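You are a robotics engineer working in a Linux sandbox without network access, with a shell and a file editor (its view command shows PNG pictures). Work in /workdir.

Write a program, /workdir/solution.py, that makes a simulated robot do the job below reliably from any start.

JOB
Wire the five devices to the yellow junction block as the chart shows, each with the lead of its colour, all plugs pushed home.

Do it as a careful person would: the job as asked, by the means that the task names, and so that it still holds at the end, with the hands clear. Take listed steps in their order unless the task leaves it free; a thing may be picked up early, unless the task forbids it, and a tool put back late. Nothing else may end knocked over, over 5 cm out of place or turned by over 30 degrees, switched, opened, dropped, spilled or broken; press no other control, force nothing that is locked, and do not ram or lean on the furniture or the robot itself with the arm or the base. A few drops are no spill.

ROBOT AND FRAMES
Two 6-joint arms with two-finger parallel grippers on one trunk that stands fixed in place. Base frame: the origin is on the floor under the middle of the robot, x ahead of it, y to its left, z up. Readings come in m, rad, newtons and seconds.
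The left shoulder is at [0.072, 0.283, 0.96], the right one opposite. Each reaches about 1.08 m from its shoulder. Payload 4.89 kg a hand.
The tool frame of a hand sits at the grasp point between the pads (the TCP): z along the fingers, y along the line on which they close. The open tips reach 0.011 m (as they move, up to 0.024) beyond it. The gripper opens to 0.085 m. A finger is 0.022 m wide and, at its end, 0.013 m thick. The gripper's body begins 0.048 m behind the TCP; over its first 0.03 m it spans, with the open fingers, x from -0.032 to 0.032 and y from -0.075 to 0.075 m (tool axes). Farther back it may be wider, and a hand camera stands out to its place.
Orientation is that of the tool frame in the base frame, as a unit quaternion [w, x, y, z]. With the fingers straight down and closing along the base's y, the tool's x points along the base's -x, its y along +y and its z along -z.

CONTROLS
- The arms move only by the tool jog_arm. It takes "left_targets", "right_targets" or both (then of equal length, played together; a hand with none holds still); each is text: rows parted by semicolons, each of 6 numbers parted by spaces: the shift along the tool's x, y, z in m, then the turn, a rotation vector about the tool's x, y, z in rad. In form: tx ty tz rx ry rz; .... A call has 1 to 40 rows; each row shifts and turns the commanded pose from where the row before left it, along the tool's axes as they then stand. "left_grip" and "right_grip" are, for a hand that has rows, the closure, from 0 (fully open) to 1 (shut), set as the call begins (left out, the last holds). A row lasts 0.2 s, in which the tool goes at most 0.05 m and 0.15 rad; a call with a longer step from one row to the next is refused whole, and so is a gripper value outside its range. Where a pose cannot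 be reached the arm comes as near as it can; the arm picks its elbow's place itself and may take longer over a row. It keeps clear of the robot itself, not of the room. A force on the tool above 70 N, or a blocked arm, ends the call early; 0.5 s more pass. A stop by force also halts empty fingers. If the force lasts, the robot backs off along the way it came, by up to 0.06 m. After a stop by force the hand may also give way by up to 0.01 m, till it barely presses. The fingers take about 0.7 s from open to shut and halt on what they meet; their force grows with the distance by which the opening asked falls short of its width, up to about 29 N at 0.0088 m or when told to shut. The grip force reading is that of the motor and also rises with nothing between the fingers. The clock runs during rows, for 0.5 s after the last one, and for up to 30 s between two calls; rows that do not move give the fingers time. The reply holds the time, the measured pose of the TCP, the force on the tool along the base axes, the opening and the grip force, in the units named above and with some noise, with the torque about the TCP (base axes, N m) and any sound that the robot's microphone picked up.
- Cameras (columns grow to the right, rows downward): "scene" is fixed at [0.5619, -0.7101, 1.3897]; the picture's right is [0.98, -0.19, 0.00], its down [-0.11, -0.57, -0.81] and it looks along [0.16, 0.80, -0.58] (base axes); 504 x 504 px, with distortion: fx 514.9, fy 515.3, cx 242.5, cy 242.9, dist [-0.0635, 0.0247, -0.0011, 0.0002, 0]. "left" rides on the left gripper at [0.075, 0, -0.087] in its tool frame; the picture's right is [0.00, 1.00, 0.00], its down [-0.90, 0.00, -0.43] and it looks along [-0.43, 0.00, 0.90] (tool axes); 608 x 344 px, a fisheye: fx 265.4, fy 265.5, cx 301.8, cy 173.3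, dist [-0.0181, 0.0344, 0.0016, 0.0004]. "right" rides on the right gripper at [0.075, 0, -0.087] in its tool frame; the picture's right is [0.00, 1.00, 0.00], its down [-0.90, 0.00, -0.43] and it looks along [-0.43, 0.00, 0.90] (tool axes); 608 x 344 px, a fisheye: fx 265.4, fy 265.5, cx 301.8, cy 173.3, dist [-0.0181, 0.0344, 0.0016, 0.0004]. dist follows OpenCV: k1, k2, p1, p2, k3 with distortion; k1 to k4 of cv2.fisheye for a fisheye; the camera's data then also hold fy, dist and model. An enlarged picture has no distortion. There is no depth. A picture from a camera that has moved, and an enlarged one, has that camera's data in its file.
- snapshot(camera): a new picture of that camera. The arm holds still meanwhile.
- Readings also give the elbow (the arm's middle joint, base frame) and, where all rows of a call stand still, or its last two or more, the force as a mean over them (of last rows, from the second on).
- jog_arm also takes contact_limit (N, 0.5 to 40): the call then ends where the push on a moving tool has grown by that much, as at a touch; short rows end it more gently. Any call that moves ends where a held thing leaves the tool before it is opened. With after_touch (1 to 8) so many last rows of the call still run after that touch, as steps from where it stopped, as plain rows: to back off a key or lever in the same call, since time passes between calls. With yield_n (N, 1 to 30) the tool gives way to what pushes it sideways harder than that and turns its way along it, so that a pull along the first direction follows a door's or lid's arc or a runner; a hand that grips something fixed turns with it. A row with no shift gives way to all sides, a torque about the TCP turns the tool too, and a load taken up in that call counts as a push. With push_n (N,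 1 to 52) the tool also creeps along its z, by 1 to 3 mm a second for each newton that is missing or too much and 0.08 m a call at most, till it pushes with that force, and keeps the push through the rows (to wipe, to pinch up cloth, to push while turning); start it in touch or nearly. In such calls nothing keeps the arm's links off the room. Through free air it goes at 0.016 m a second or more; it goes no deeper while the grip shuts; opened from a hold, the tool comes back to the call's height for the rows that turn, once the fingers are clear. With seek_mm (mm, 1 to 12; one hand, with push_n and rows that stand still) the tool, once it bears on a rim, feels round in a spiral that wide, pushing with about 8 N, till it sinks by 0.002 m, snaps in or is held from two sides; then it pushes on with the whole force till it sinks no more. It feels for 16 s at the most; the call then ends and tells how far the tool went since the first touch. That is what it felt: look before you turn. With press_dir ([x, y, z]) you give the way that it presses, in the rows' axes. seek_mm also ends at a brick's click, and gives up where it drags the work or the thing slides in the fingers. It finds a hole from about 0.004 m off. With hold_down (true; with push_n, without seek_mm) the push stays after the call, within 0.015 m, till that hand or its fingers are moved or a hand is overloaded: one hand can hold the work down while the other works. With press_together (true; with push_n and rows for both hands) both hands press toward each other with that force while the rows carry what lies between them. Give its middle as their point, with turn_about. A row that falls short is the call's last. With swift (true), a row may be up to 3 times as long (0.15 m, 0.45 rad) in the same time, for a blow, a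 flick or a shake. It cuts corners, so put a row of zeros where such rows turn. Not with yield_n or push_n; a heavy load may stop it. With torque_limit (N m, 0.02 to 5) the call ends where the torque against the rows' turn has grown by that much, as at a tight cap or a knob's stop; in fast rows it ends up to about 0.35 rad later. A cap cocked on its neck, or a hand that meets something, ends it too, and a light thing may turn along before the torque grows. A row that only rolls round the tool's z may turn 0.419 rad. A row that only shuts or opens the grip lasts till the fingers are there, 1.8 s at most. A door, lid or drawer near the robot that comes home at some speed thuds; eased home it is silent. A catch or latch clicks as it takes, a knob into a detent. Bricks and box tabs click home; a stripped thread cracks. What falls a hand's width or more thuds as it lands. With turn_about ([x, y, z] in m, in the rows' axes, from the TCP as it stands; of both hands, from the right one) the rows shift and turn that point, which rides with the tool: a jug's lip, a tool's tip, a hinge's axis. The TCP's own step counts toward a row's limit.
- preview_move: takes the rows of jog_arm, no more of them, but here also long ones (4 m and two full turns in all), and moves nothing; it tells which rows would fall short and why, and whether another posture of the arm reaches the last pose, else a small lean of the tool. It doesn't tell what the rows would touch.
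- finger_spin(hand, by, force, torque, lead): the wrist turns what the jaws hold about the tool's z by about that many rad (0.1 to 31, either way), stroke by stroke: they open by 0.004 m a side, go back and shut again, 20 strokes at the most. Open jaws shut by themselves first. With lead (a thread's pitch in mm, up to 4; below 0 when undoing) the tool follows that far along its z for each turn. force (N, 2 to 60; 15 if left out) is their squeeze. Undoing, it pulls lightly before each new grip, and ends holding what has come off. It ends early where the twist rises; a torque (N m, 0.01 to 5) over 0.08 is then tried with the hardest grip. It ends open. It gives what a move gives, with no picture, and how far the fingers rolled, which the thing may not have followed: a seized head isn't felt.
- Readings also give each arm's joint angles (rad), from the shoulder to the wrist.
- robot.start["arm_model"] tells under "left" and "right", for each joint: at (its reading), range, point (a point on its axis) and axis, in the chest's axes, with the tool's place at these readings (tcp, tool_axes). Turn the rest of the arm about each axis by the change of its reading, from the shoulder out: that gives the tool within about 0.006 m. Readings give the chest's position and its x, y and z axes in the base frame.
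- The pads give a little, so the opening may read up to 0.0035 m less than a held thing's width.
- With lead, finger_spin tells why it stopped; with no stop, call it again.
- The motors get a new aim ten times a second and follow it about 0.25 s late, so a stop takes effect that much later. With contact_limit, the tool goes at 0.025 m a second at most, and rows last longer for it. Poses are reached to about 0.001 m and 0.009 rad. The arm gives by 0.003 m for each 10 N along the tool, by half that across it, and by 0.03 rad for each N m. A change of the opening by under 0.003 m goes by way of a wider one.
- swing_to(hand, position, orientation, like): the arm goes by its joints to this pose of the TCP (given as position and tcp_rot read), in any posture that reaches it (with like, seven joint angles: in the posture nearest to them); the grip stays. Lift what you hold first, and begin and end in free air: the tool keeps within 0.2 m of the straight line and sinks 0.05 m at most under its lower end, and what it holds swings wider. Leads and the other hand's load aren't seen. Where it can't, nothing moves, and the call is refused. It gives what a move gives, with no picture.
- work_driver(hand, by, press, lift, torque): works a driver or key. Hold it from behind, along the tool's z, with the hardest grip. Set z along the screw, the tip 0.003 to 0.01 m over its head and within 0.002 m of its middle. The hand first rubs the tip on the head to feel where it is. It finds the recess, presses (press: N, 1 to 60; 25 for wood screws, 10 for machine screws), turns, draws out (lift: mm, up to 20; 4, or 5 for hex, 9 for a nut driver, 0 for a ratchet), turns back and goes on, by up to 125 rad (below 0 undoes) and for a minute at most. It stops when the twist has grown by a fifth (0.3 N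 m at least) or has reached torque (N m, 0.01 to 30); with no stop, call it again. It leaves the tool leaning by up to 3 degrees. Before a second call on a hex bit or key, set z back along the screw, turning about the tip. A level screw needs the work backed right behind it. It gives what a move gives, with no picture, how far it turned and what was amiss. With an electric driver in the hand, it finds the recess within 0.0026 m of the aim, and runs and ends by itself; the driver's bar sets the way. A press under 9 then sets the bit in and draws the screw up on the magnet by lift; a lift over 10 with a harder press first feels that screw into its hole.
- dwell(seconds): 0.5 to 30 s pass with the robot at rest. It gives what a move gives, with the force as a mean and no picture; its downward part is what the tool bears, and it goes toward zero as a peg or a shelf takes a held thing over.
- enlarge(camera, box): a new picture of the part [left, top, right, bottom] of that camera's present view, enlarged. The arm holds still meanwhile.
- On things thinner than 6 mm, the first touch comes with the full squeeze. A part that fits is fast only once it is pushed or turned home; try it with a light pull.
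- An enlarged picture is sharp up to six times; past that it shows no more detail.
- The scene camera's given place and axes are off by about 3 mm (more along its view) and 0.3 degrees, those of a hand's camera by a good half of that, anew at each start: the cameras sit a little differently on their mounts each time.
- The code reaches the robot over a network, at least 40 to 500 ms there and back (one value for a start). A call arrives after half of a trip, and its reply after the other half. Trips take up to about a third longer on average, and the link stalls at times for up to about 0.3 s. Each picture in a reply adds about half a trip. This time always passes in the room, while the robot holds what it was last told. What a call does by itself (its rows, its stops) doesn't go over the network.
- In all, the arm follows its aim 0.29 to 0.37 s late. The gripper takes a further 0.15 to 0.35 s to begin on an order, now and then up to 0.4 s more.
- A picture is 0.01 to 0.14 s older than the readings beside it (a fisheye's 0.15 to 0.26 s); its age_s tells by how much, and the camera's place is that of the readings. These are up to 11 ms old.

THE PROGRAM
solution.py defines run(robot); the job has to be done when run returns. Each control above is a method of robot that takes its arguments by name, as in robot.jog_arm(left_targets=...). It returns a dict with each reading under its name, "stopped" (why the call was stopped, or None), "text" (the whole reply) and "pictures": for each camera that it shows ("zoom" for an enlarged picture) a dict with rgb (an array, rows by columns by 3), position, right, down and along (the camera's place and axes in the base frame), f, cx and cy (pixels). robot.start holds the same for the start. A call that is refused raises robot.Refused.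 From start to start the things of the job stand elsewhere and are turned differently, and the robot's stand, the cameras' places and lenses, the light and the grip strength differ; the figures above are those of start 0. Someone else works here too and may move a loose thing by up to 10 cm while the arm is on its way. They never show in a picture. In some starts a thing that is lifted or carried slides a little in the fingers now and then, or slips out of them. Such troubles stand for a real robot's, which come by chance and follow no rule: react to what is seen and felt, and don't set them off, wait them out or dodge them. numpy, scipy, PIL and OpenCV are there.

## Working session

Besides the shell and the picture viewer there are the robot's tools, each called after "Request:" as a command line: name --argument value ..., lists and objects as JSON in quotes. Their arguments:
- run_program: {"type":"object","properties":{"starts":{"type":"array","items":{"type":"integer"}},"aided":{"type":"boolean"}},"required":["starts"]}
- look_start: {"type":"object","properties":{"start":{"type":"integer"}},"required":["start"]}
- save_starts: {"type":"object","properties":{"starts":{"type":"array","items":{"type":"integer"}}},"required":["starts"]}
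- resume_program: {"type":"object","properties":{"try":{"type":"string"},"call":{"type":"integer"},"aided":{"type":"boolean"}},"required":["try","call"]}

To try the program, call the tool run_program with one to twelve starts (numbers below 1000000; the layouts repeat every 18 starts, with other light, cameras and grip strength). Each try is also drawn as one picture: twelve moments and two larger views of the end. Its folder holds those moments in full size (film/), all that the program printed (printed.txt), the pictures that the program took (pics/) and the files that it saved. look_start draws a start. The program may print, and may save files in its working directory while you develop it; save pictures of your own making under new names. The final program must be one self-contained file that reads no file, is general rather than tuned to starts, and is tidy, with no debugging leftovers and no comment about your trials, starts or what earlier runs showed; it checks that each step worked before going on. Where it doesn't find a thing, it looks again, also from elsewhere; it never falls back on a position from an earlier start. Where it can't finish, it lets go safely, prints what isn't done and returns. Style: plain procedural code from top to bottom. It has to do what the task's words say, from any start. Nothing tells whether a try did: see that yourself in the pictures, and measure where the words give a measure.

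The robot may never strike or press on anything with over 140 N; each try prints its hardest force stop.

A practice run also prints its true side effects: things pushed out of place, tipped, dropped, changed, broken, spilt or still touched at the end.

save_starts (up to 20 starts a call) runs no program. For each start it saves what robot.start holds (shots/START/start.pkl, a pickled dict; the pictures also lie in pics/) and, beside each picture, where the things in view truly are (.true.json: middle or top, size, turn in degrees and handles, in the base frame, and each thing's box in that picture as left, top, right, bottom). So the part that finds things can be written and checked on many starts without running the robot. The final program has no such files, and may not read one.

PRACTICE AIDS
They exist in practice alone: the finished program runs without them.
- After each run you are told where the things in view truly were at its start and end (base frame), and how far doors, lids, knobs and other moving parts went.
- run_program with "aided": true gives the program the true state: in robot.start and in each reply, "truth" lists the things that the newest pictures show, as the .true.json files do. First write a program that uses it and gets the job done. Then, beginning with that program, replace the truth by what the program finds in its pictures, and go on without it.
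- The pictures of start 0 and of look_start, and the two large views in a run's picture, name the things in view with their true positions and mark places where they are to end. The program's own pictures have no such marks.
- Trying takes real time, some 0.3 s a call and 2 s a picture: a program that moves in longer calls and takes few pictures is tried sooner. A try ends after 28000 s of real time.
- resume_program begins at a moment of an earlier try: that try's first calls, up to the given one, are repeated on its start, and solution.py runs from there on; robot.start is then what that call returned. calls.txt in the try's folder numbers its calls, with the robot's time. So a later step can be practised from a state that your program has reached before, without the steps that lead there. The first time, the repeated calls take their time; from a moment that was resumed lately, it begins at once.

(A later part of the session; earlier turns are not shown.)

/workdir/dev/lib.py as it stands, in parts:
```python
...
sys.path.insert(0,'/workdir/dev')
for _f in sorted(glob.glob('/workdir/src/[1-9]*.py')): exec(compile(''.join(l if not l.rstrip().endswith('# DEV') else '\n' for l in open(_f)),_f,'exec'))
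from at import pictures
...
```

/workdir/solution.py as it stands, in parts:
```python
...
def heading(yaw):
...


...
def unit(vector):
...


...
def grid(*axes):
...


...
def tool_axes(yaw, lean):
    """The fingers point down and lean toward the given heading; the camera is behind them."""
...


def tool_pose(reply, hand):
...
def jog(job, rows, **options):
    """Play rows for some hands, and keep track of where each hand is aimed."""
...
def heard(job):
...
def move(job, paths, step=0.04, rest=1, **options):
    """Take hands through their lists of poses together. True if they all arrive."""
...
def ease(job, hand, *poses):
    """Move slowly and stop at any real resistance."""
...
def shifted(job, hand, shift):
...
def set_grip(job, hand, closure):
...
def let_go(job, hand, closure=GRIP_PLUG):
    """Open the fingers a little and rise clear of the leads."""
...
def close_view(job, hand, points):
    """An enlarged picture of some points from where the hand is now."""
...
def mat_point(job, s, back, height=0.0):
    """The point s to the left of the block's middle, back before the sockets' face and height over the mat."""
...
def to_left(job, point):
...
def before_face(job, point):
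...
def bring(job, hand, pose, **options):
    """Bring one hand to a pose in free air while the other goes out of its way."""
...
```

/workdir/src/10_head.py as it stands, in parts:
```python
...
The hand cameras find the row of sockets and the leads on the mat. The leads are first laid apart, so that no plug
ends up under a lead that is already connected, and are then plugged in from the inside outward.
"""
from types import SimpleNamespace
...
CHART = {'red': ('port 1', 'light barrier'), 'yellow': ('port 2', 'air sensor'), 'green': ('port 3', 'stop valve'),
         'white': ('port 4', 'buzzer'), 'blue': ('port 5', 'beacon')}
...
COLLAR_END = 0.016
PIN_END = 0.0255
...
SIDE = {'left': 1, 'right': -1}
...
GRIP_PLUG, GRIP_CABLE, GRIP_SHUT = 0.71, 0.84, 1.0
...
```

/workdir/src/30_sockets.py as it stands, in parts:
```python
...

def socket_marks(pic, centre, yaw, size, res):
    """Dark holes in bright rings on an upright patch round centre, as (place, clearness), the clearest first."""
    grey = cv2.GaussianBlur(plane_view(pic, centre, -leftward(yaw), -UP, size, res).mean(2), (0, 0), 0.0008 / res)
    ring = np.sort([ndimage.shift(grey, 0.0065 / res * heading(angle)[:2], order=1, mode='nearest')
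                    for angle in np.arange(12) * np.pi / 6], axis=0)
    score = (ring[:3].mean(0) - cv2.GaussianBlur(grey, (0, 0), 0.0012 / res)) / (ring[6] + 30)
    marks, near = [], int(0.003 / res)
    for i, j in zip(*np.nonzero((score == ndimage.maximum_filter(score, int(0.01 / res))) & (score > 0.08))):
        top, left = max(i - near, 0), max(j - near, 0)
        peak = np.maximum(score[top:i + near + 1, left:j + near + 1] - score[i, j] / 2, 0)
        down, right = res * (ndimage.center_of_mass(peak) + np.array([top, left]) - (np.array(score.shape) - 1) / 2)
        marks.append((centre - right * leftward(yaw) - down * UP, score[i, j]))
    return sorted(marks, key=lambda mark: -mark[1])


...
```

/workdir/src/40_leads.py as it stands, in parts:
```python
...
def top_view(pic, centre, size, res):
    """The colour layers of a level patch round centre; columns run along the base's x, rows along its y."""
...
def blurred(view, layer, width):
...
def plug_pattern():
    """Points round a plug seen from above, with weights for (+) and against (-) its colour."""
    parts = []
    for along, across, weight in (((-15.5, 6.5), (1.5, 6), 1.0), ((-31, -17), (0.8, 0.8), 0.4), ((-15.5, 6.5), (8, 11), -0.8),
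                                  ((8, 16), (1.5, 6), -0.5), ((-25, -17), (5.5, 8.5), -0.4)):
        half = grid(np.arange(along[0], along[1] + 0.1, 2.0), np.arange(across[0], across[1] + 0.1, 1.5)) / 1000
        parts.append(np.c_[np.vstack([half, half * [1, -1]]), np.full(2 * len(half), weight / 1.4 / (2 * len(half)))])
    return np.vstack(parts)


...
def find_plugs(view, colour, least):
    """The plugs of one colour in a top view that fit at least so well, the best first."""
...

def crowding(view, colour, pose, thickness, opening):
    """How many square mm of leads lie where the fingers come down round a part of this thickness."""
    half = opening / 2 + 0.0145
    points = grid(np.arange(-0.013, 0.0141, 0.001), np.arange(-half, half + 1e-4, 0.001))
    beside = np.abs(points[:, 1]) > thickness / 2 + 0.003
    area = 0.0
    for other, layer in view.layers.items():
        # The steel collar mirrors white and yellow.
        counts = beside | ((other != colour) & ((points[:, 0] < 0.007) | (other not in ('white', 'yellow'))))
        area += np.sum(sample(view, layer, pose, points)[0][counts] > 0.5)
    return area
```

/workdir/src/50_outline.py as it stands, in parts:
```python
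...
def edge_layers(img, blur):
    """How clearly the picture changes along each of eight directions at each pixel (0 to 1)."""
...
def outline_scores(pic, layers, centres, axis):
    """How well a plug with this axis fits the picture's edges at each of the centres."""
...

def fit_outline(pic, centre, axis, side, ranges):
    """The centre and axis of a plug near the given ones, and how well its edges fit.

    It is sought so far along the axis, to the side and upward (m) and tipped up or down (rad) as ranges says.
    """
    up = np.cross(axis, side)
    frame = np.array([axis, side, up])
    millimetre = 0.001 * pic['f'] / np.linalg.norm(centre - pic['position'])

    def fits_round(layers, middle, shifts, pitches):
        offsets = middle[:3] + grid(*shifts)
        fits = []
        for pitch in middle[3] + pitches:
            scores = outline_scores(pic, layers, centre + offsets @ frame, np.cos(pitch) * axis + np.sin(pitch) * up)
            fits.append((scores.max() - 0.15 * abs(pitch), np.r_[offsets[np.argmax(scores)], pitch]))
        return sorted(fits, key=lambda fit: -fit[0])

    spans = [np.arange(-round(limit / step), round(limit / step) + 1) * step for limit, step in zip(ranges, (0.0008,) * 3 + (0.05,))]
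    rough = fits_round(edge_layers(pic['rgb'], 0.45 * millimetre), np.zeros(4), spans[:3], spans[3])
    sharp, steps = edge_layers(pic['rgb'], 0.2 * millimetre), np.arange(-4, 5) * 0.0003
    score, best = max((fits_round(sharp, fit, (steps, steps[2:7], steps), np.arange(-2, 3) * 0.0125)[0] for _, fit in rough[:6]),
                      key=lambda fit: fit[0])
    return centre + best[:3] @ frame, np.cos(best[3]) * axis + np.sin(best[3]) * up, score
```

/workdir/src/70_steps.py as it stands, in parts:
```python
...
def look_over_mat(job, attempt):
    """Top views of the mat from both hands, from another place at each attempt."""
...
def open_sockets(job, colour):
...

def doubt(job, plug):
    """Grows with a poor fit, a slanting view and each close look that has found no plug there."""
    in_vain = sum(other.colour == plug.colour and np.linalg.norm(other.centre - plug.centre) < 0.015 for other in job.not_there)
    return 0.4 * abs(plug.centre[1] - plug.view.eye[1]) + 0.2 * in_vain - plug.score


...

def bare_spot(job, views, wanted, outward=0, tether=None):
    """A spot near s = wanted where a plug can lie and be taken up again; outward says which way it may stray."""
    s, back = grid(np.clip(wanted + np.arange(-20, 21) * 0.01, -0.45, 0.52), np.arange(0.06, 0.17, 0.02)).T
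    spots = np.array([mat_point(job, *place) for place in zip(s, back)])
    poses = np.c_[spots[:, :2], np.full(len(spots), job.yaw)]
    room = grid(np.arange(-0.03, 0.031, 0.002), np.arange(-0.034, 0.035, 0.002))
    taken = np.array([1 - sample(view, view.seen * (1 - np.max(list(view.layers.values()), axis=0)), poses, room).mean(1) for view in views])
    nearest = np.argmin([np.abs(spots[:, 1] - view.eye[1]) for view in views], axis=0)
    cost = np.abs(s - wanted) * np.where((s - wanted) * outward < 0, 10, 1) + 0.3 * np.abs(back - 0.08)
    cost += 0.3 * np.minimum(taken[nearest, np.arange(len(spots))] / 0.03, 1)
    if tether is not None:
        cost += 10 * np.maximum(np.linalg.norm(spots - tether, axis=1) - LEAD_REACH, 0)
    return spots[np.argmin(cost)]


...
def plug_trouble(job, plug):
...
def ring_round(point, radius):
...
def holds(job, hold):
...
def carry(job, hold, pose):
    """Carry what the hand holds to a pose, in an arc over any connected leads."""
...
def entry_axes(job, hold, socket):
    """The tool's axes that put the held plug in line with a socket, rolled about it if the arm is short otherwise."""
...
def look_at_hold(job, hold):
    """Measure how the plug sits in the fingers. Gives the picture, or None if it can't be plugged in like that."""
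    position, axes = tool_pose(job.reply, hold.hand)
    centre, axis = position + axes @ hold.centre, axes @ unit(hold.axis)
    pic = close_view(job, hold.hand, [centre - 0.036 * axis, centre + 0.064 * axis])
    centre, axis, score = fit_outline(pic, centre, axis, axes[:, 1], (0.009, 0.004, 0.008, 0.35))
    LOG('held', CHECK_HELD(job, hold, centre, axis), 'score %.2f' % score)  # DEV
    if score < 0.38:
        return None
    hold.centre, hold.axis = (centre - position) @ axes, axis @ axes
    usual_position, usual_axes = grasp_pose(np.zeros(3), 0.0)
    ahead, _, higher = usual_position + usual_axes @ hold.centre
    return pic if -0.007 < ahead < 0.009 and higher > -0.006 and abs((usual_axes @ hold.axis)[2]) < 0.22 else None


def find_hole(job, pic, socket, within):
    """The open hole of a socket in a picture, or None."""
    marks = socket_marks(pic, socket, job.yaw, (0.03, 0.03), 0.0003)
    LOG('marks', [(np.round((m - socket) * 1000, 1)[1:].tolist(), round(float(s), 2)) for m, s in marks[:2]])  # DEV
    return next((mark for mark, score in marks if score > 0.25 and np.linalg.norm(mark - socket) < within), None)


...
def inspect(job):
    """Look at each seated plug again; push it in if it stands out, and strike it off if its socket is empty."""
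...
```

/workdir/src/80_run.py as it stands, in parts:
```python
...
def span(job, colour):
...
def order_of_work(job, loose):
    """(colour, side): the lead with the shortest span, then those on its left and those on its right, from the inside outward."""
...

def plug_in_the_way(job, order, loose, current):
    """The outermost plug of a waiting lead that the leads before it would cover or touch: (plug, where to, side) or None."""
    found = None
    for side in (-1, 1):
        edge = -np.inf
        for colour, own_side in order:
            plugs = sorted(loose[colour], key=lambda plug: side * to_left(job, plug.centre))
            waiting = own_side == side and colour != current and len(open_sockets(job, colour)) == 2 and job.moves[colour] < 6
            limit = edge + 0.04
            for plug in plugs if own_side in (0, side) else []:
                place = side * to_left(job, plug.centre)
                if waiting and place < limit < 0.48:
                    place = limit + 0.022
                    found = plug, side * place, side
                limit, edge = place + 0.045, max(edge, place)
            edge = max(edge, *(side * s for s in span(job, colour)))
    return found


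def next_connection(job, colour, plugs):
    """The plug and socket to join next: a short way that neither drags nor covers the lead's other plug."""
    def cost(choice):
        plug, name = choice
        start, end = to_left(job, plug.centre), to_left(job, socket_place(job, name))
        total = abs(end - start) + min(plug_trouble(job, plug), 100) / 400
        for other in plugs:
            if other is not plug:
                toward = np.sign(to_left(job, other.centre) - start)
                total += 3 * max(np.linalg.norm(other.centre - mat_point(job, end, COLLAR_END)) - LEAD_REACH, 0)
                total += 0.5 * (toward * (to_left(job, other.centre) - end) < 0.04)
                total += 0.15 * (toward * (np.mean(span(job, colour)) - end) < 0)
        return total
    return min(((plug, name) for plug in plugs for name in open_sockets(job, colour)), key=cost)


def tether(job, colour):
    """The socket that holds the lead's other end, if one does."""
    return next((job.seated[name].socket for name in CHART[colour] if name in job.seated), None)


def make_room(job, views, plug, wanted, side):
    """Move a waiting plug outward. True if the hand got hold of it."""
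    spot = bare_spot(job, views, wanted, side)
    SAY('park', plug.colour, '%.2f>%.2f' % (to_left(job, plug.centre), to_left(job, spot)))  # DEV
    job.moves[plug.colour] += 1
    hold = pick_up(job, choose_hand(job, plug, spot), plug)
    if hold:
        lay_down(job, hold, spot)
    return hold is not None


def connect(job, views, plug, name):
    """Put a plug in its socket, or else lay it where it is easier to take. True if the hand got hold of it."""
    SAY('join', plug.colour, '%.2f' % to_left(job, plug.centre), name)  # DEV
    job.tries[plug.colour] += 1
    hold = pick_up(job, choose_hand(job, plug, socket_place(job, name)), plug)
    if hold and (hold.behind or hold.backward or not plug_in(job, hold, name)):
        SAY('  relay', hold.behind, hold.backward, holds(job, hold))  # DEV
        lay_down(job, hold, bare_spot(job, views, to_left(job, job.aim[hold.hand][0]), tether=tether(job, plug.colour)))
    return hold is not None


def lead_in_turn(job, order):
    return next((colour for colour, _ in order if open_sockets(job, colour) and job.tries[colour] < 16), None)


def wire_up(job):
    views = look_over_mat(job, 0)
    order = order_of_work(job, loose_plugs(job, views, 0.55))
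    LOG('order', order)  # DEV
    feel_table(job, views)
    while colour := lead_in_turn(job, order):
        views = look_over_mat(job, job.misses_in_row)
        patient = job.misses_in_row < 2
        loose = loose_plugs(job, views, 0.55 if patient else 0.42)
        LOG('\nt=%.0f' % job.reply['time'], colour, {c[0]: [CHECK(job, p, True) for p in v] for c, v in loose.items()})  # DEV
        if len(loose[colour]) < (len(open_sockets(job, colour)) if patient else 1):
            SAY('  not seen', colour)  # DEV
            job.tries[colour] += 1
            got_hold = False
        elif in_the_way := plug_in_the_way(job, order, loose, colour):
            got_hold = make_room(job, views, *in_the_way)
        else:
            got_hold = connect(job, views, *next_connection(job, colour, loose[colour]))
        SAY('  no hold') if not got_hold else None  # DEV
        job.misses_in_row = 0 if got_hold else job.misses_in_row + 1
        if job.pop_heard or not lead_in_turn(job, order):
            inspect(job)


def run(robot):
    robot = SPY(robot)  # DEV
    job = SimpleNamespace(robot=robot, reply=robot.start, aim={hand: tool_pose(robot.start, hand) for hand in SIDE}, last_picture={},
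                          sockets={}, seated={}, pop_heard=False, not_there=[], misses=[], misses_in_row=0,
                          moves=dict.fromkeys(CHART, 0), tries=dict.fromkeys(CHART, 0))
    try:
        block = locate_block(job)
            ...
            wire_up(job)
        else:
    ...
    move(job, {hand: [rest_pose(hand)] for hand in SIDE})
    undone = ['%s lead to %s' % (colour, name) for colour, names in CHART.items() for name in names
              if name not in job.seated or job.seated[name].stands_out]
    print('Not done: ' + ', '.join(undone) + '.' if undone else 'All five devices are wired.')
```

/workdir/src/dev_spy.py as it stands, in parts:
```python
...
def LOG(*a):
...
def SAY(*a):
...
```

```bash
cd /workdir && cp -r src src_v1 && python3 - <<'E'
import re
def sub(f,a,b,n=1):
    s=open('/workdir/src/'+f).read(); assert s.count(a)>=1,(f,a); assert n!=1 or s.count(a)==1,(f,a,s.count(a)); open('/workdir/src/'+f,'w').write(s.replace(a,b))
def cut(f,a,b,new):
    s=open('/workdir/src/'+f).read(); i=s.index(a); j=s.index(b,i) if b else len(s); open('/workdir/src/'+f,'w').write(s[:i]+new+s[j:])

sub('10_head.py','''ends up under a lead that is already connected, and are then plugged in from the inside outward.
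''','''ends up under a lead that is already connected, and are then plugged in from the inside outward. At the end each plug
is pressed home once more.
''')
# sockets
sub('30_sockets.py','''def socket_marks(pic, centre, yaw, size, res):
    """Dark holes in bright rings on an upright patch round centre, as (place, clearness), the clearest first."""''',
'''def socket_marks(pic, centre, yaw, size, res, hidden=0):
    """Dark holes in bright rings on an upright patch round centre, as (place, clearness), the clearest first.

    So many twelfths of a ring as hidden says may be out of sight.
    """''')
sub('30_sockets.py','ring[:3].mean(0)','ring[hidden:hidden + 3].mean(0)')
# leads
sub('40_leads.py','''(((-15.5, 6.5), (1.5, 6), 1.0), ((-31, -17), (0.8, 0.8), 0.4), ((-15.5, 6.5), (8, 11), -0.8),
                                  ((8, 16), (1.5, 6), -0.5), ((-25, -17), (5.5, 8.5), -0.4)):''',
'''(((-14, 8), (1.5, 6), 1.0), ((-29.5, -15.5), (0.8, 0.8), 0.4), ((-14, 8), (8, 11), -0.8),
                                  ((9.5, 17.5), (1.5, 6), -0.5), ((-23.5, -15.5), (5.5, 8.5), -0.4)):''')
sub('40_leads.py','''def crowding(''','''def covering(view, upper, lower):
    """How many square mm of one lead fill a gap in another, where it lies across it."""
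    layer = blurred(view, view.layers[lower], 0.0007) > 0.5
    bridged = np.zeros_like(layer)
    for angle, half in grid(np.arange(24) * np.pi / 24, (0.004, 0.007, 0.011)):
        shifts = np.outer((-half - 0.006, -half, half, half + 0.006), heading(angle)[:2]) / view.res
        bridged |= np.all([np.roll(layer, shift, axis=(0, 1)) for shift in np.round(shifts).astype(int)], axis=0)
    return np.sum(bridged & ~layer & (view.layers[upper] > 0.5)) * (1000 * view.res) ** 2


def crowding(''')
# outline
cut('50_outline.py','def fit_outline(',None,'''def fit_outline(pic, centre, axis, side):
    """The centre and axis of a plug near the given ones, and how well its edges fit."""
    up = np.cross(axis, side)
    frame = np.array([axis, side, up])
    sight = frame @ unit(centre - pic['position'])
    millimetre = 0.001 * pic['f'] / np.linalg.norm(centre - pic['position'])

    def fits_round(layers, middle, shifts, pitches):
        offsets = middle[:3] + grid(*shifts)
        fits = []
        for pitch in middle[3] + pitches:
            scores = outline_scores(pic, layers, centre + offsets @ frame, np.cos(pitch) * axis + np.sin(pitch) * up)
            scores = scores - 7 * np.abs(offsets @ sight) - 0.15 * abs(pitch)  # one picture tells little about distance
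            fits.append((scores.max(), np.r_[offsets[np.argmax(scores)], pitch]))
        return sorted(fits, key=lambda fit: -fit[0])

    shifts = [np.arange(-count, count + 1) * 0.0008 for count in (11, 5, 10)]
    rough = fits_round(edge_layers(pic['rgb'], 0.45 * millimetre), np.zeros(4), shifts, np.arange(-9, 10) * 0.05)
    sharp, steps = edge_layers(pic['rgb'], 0.2 * millimetre), np.arange(-4, 5) * 0.0003
    score, best = max((fits_round(sharp, fit, (steps, steps[2:7], steps), np.arange(-2, 3) * 0.0125)[0] for _, fit in rough[:6]),
                      key=lambda fit: fit[0])
    return centre + best[:3] @ frame, np.cos(best[3]) * axis + np.sin(best[3]) * up, score


''')
# steps
cut('70_steps.py','def doubt(','def bare_spot(','''def times_among(plug, plugs):
    return sum(other.colour == plug.colour and np.linalg.norm(other.centre - plug.centre) < 0.015 for other in plugs)


def doubt(job, plug):
    """Grows with a poor fit, a slanting view and each close look that has found no plug there."""
    return 0.4 * abs(plug.centre[1] - plug.view.eye[1]) + 0.3 * times_among(plug, job.not_there) - plug.score


def on_mat(job, plug):
    """False for a plug that is seen behind the sockets' face or in line with a seated one."""
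    sight = unit(plug.centre - plug.view.eye)
    seated = [job.seated[name].centre for name in CHART[plug.colour] if name in job.seated]
    return before_face(job, plug.centre) > 0.01 and all(np.linalg.norm(np.cross(centre - plug.view.eye, sight)) > 0.014 for centre in seated)


def loose_plugs(job, views, least):
    """For each colour, the plugs that lie on the mat: no more than it has open sockets."""
    loose = {}
    for colour in CHART:
        found = [plug for view in views for plug in find_plugs(view, colour, least) if on_mat(job, plug)]
        loose[colour] = []
        for plug in sorted(found, key=lambda plug: doubt(job, plug)):
            if all(np.linalg.norm(plug.centre - other.centre) > 0.02 for other in loose[colour]):
                loose[colour].append(plug)
        del loose[colour][len(open_sockets(job, colour)):]
    return loose


def lies_on(job, upper, lower, s):
    """Look closely at two leads that may cross near s. True if the first lies on the second."""
    hand = max(SIDE, key=lambda hand: SIDE[hand] * mat_point(job, s, 0)[1])
    centre = mat_point(job, s, 0.21, 0.003)
    bring(job, hand, (mat_point(job, s, 0.26, 0.24), tool_axes(job.yaw, 0)))
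    view = top_view(close_view(job, hand, ring_round(centre, 0.15)), centre, (0.3, 0.3), 0.0005)

    # Glare and the table's edge look like white leads, so only gaps in coloured leads are trusted.
    on_top, beneath = (3 if under == 'white' else covering(view, over, under) for over, under in ((upper, lower), (lower, upper)))
    SAY('  stack', upper, lower, on_top, beneath)  # DEV
    return on_top > beneath


''')
sub('70_steps.py','''    centre, axis, score = fit_outline(pic, centre, axis, axes[:, 1], (0.009, 0.004, 0.008, 0.35))''','''    centre, axis, score = fit_outline(pic, centre, axis, axes[:, 1])''')
sub('70_steps.py','if score < 0.38:','if score < 0.33:')
sub('70_steps.py','abs((usual_axes @ hold.axis)[2]) < 0.22 else None','-0.42 < (usual_axes @ hold.axis)[2] < 0.22 else None')
cut('70_steps.py','def find_hole(',None,'''def find_hole(job, pic, socket):
    """The socket's hole as it shows between the fingers, or else where it was surveyed."""
    marks = socket_marks(pic, socket, job.yaw, (0.03, 0.03), 0.0003, hidden=4)
    LOG('marks', [(np.round((m - socket) * 1000, 1)[1:].tolist(), round(float(s), 2)) for m, s in marks[:2]])  # DEV
    return next((mark for mark, score in marks if score > 0.3 and np.linalg.norm(mark - socket) < 0.007), socket)


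def push_home(job, hand, tip, search, force):
    """Push along the socket's axis, feeling round for the hole. True if the plug is heard to snap in."""
    way = heading(job.yaw) @ job.aim[hand][1]
    jog(job, {hand: [np.zeros(6)] * 3}, push_n=force, seek_mm=search, press_dir=way.tolist(), turn_about=tip.tolist())
    job.aim[hand] = tool_pose(job.reply, hand)
    return 'snap' in heard(job)


def plug_in(job, hold, name):
    """Push the held plug home in the named socket. If that fails, the hand is back from the face."""
    hand, way = hold.hand, heading(job.yaw)
    socket = job.sockets[hand][name]
    for search in (4, 6, 8):
        axes = entry_axes(job, hold, socket)
        if axes is None or not carry(job, hold, (socket - 0.043 * way - axes @ hold.centre, axes)):
            return False
        pic = look_at_hold(job, hold)
        axes = entry_axes(job, hold, socket)
        if pic is None or axes is None:
            return False
        hole = find_hole(job, pic, socket)
        tip = hold.centre + PIN_END * unit(hold.axis)
        if not carry(job, hold, (hole - 0.007 * way - axes @ tip, axes)):
            continue
        if push_home(job, hand, tip, search, 15) and holds(job, hold):
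            job.seated[name] = SimpleNamespace(hand=hand, pose=job.aim[hand], tip=tip, centre=hole - COLLAR_END * way)
            let_go(job, hand)
            return True
        move(job, {hand: [shifted(job, hand, -0.02 * way)]}, step=0.005)
        if not holds(job, hold):
            return False
    return False


def press_all_home(job):
    """Take each seated plug as it was held before and push it in once more; strike it off if it is gone."""
    job.pop_heard = False
    for name, seat in sorted(job.seated.items(), key=lambda item: (item[1].hand, item[1].centre[1])):
        SAY('  press', name)  # DEV
        position, axes = seat.pose
        bring(job, seat.hand, (position - 0.075 * axes[:, 2], axes), left_grip=GRIP_PLUG, right_grip=GRIP_PLUG)
        if ease(job, seat.hand, seat.pose):
            if set_grip(job, seat.hand, GRIP_SHUT) > 0.011:
                push_home(job, seat.hand, seat.tip, 1, 20)
            else:
                SAY('  empty', name)  # DEV
                del job.seated[name]
        let_go(job, seat.hand)


''')
# plan
cut('80_run.py','def plug_in_the_way(','def next_connection(','''def outward(job, plug, side):
    return side * to_left(job, plug.centre)


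def note_crossings(job, order, loose):
    """Find out for neighbouring leads that overlap whether the inner one lies on the outer one."""
    for side in (-1, 1):
        leads = [colour for colour, own_side in order if own_side in (0, side) and len(loose[colour]) == 2]
        for inner, outer in zip(leads, leads[1:]):
            last = max(outward(job, plug, side) for plug in loose[inner])
            first = min(outward(job, plug, side) for plug in loose[outer])
            if first < last + 0.04 and (inner, outer) not in job.lies_on:
                job.lies_on[inner, outer] = lies_on(job, inner, outer, side * (first + last) / 2)


def wanted_row(job, order, loose, side):
    """The loose plugs on one side as they are to lie, from the inside outward.

    That is lead after lead, except that no plug is lifted past a lead that lies on its own: the two would hook.
    """
    row = []
    for colour in (colour for colour, own_side in order if own_side in (0, side)):
        for plug in sorted(loose[colour], key=lambda plug: outward(job, plug, side)):
            index = len(row)
            while index and job.lies_on.get((row[index - 1].colour, colour)):
                if outward(job, plug, side) > outward(job, row[index - 1], side) + 0.035:
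                    break
                index -= 1
            row.insert(index, plug)
    return row


def plug_in_the_way(job, order, loose, current):
    """The outermost plug that has to move out, lest the leads before it cover it: (plug, where to, side) or None."""
    colours = [colour for colour, _ in order]
    for side in (1, -1):
        found, place, moving = None, -np.inf, False
        for plug in wanted_row(job, order, loose, side):
            covered = [side * s for colour in colours[:colours.index(plug.colour)] for s in span(job, colour)]
            limit = max([place, *covered]) + 0.04
            place = outward(job, plug, side)
            waiting = plug.colour != current and len(open_sockets(job, plug.colour)) == 2
            moving = (waiting or moving) and job.moves[plug.colour] < 6 and place < limit < 0.48
            if moving:
                place = limit + 0.022
                found = plug, side * place, side
        if found:
            return found
    return None


''')
sub('80_run.py','''        total = abs(end - start) + min(plug_trouble(job, plug), 100) / 400
''','''        total = abs(end - start) + min(plug_trouble(job, plug), 100) / 400
        total += 0.1 * times_among(plug, job.not_taken) + max(0.75 - plug.score, 0)
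''')
sub('80_run.py','''    """The socket that holds the lead's other end, if one does."""
    return next((job.seated[name].socket for''','''    """Where the lead's other plug is seated, if it is."""
    return next((job.seated[name].centre for''')
sub('80_run.py','spot = bare_spot(job, views, wanted, side)','spot = bare_spot(job, views, wanted, side, tether(job, plug.colour))')
sub('80_run.py','''tether=tether(job, plug.colour)))
''','''tether=tether(job, plug.colour)))
    if hold is None:
        job.not_taken.append(plug)
''')
sub('80_run.py','job.tries[colour] < 16','job.tries[colour] < 20')
sub('80_run.py','''        if len(loose[colour]) <''','''        note_crossings(job, order, loose)
        if len(loose[colour]) <''')
sub('80_run.py','''        if job.pop_heard or not lead_in_turn(job, order):
            inspect(job)
''','''        if not lead_in_turn(job, order):
            press_all_home(job)
        if job.pop_heard:
            press_all_home(job)
''')
sub('80_run.py','''sockets={}, seated={}, pop_heard=False, not_there=[], misses=[], misses_in_row=0,''','''sockets={}, seated={}, lies_on={}, pop_heard=False, not_there=[], not_taken=[], misses=[], misses_in_row=0,''')
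sub('80_run.py','''for name in names
              if name not in job.seated or job.seated[name].stands_out]''','''for name in names if name not in job.seated]''')
E
./build.sh dev
# a short probe: only the look at the crossings
cat src/[1-9]*.py src/dev_spy.py > solution.py; cat >> solution.py <<'E'
def wire_up(job):
    views = look_over_mat(job, 0)
    loose = loose_plugs(job, views, 0.55)
    order = order_of_work(job, loose)
    note_crossings(job, order, loose)
    print(job.lies_on)
    for side in (1,-1): print([(p.colour[0], round(float(to_left(job,p.centre)),2)) for p in wanted_row(job, order, loose, side)])
    job.seated = {n: 1 for v in CHART.values() for n in v}
E
python3 -m py_compile solution.py
```

```text
1069 solution.py
```

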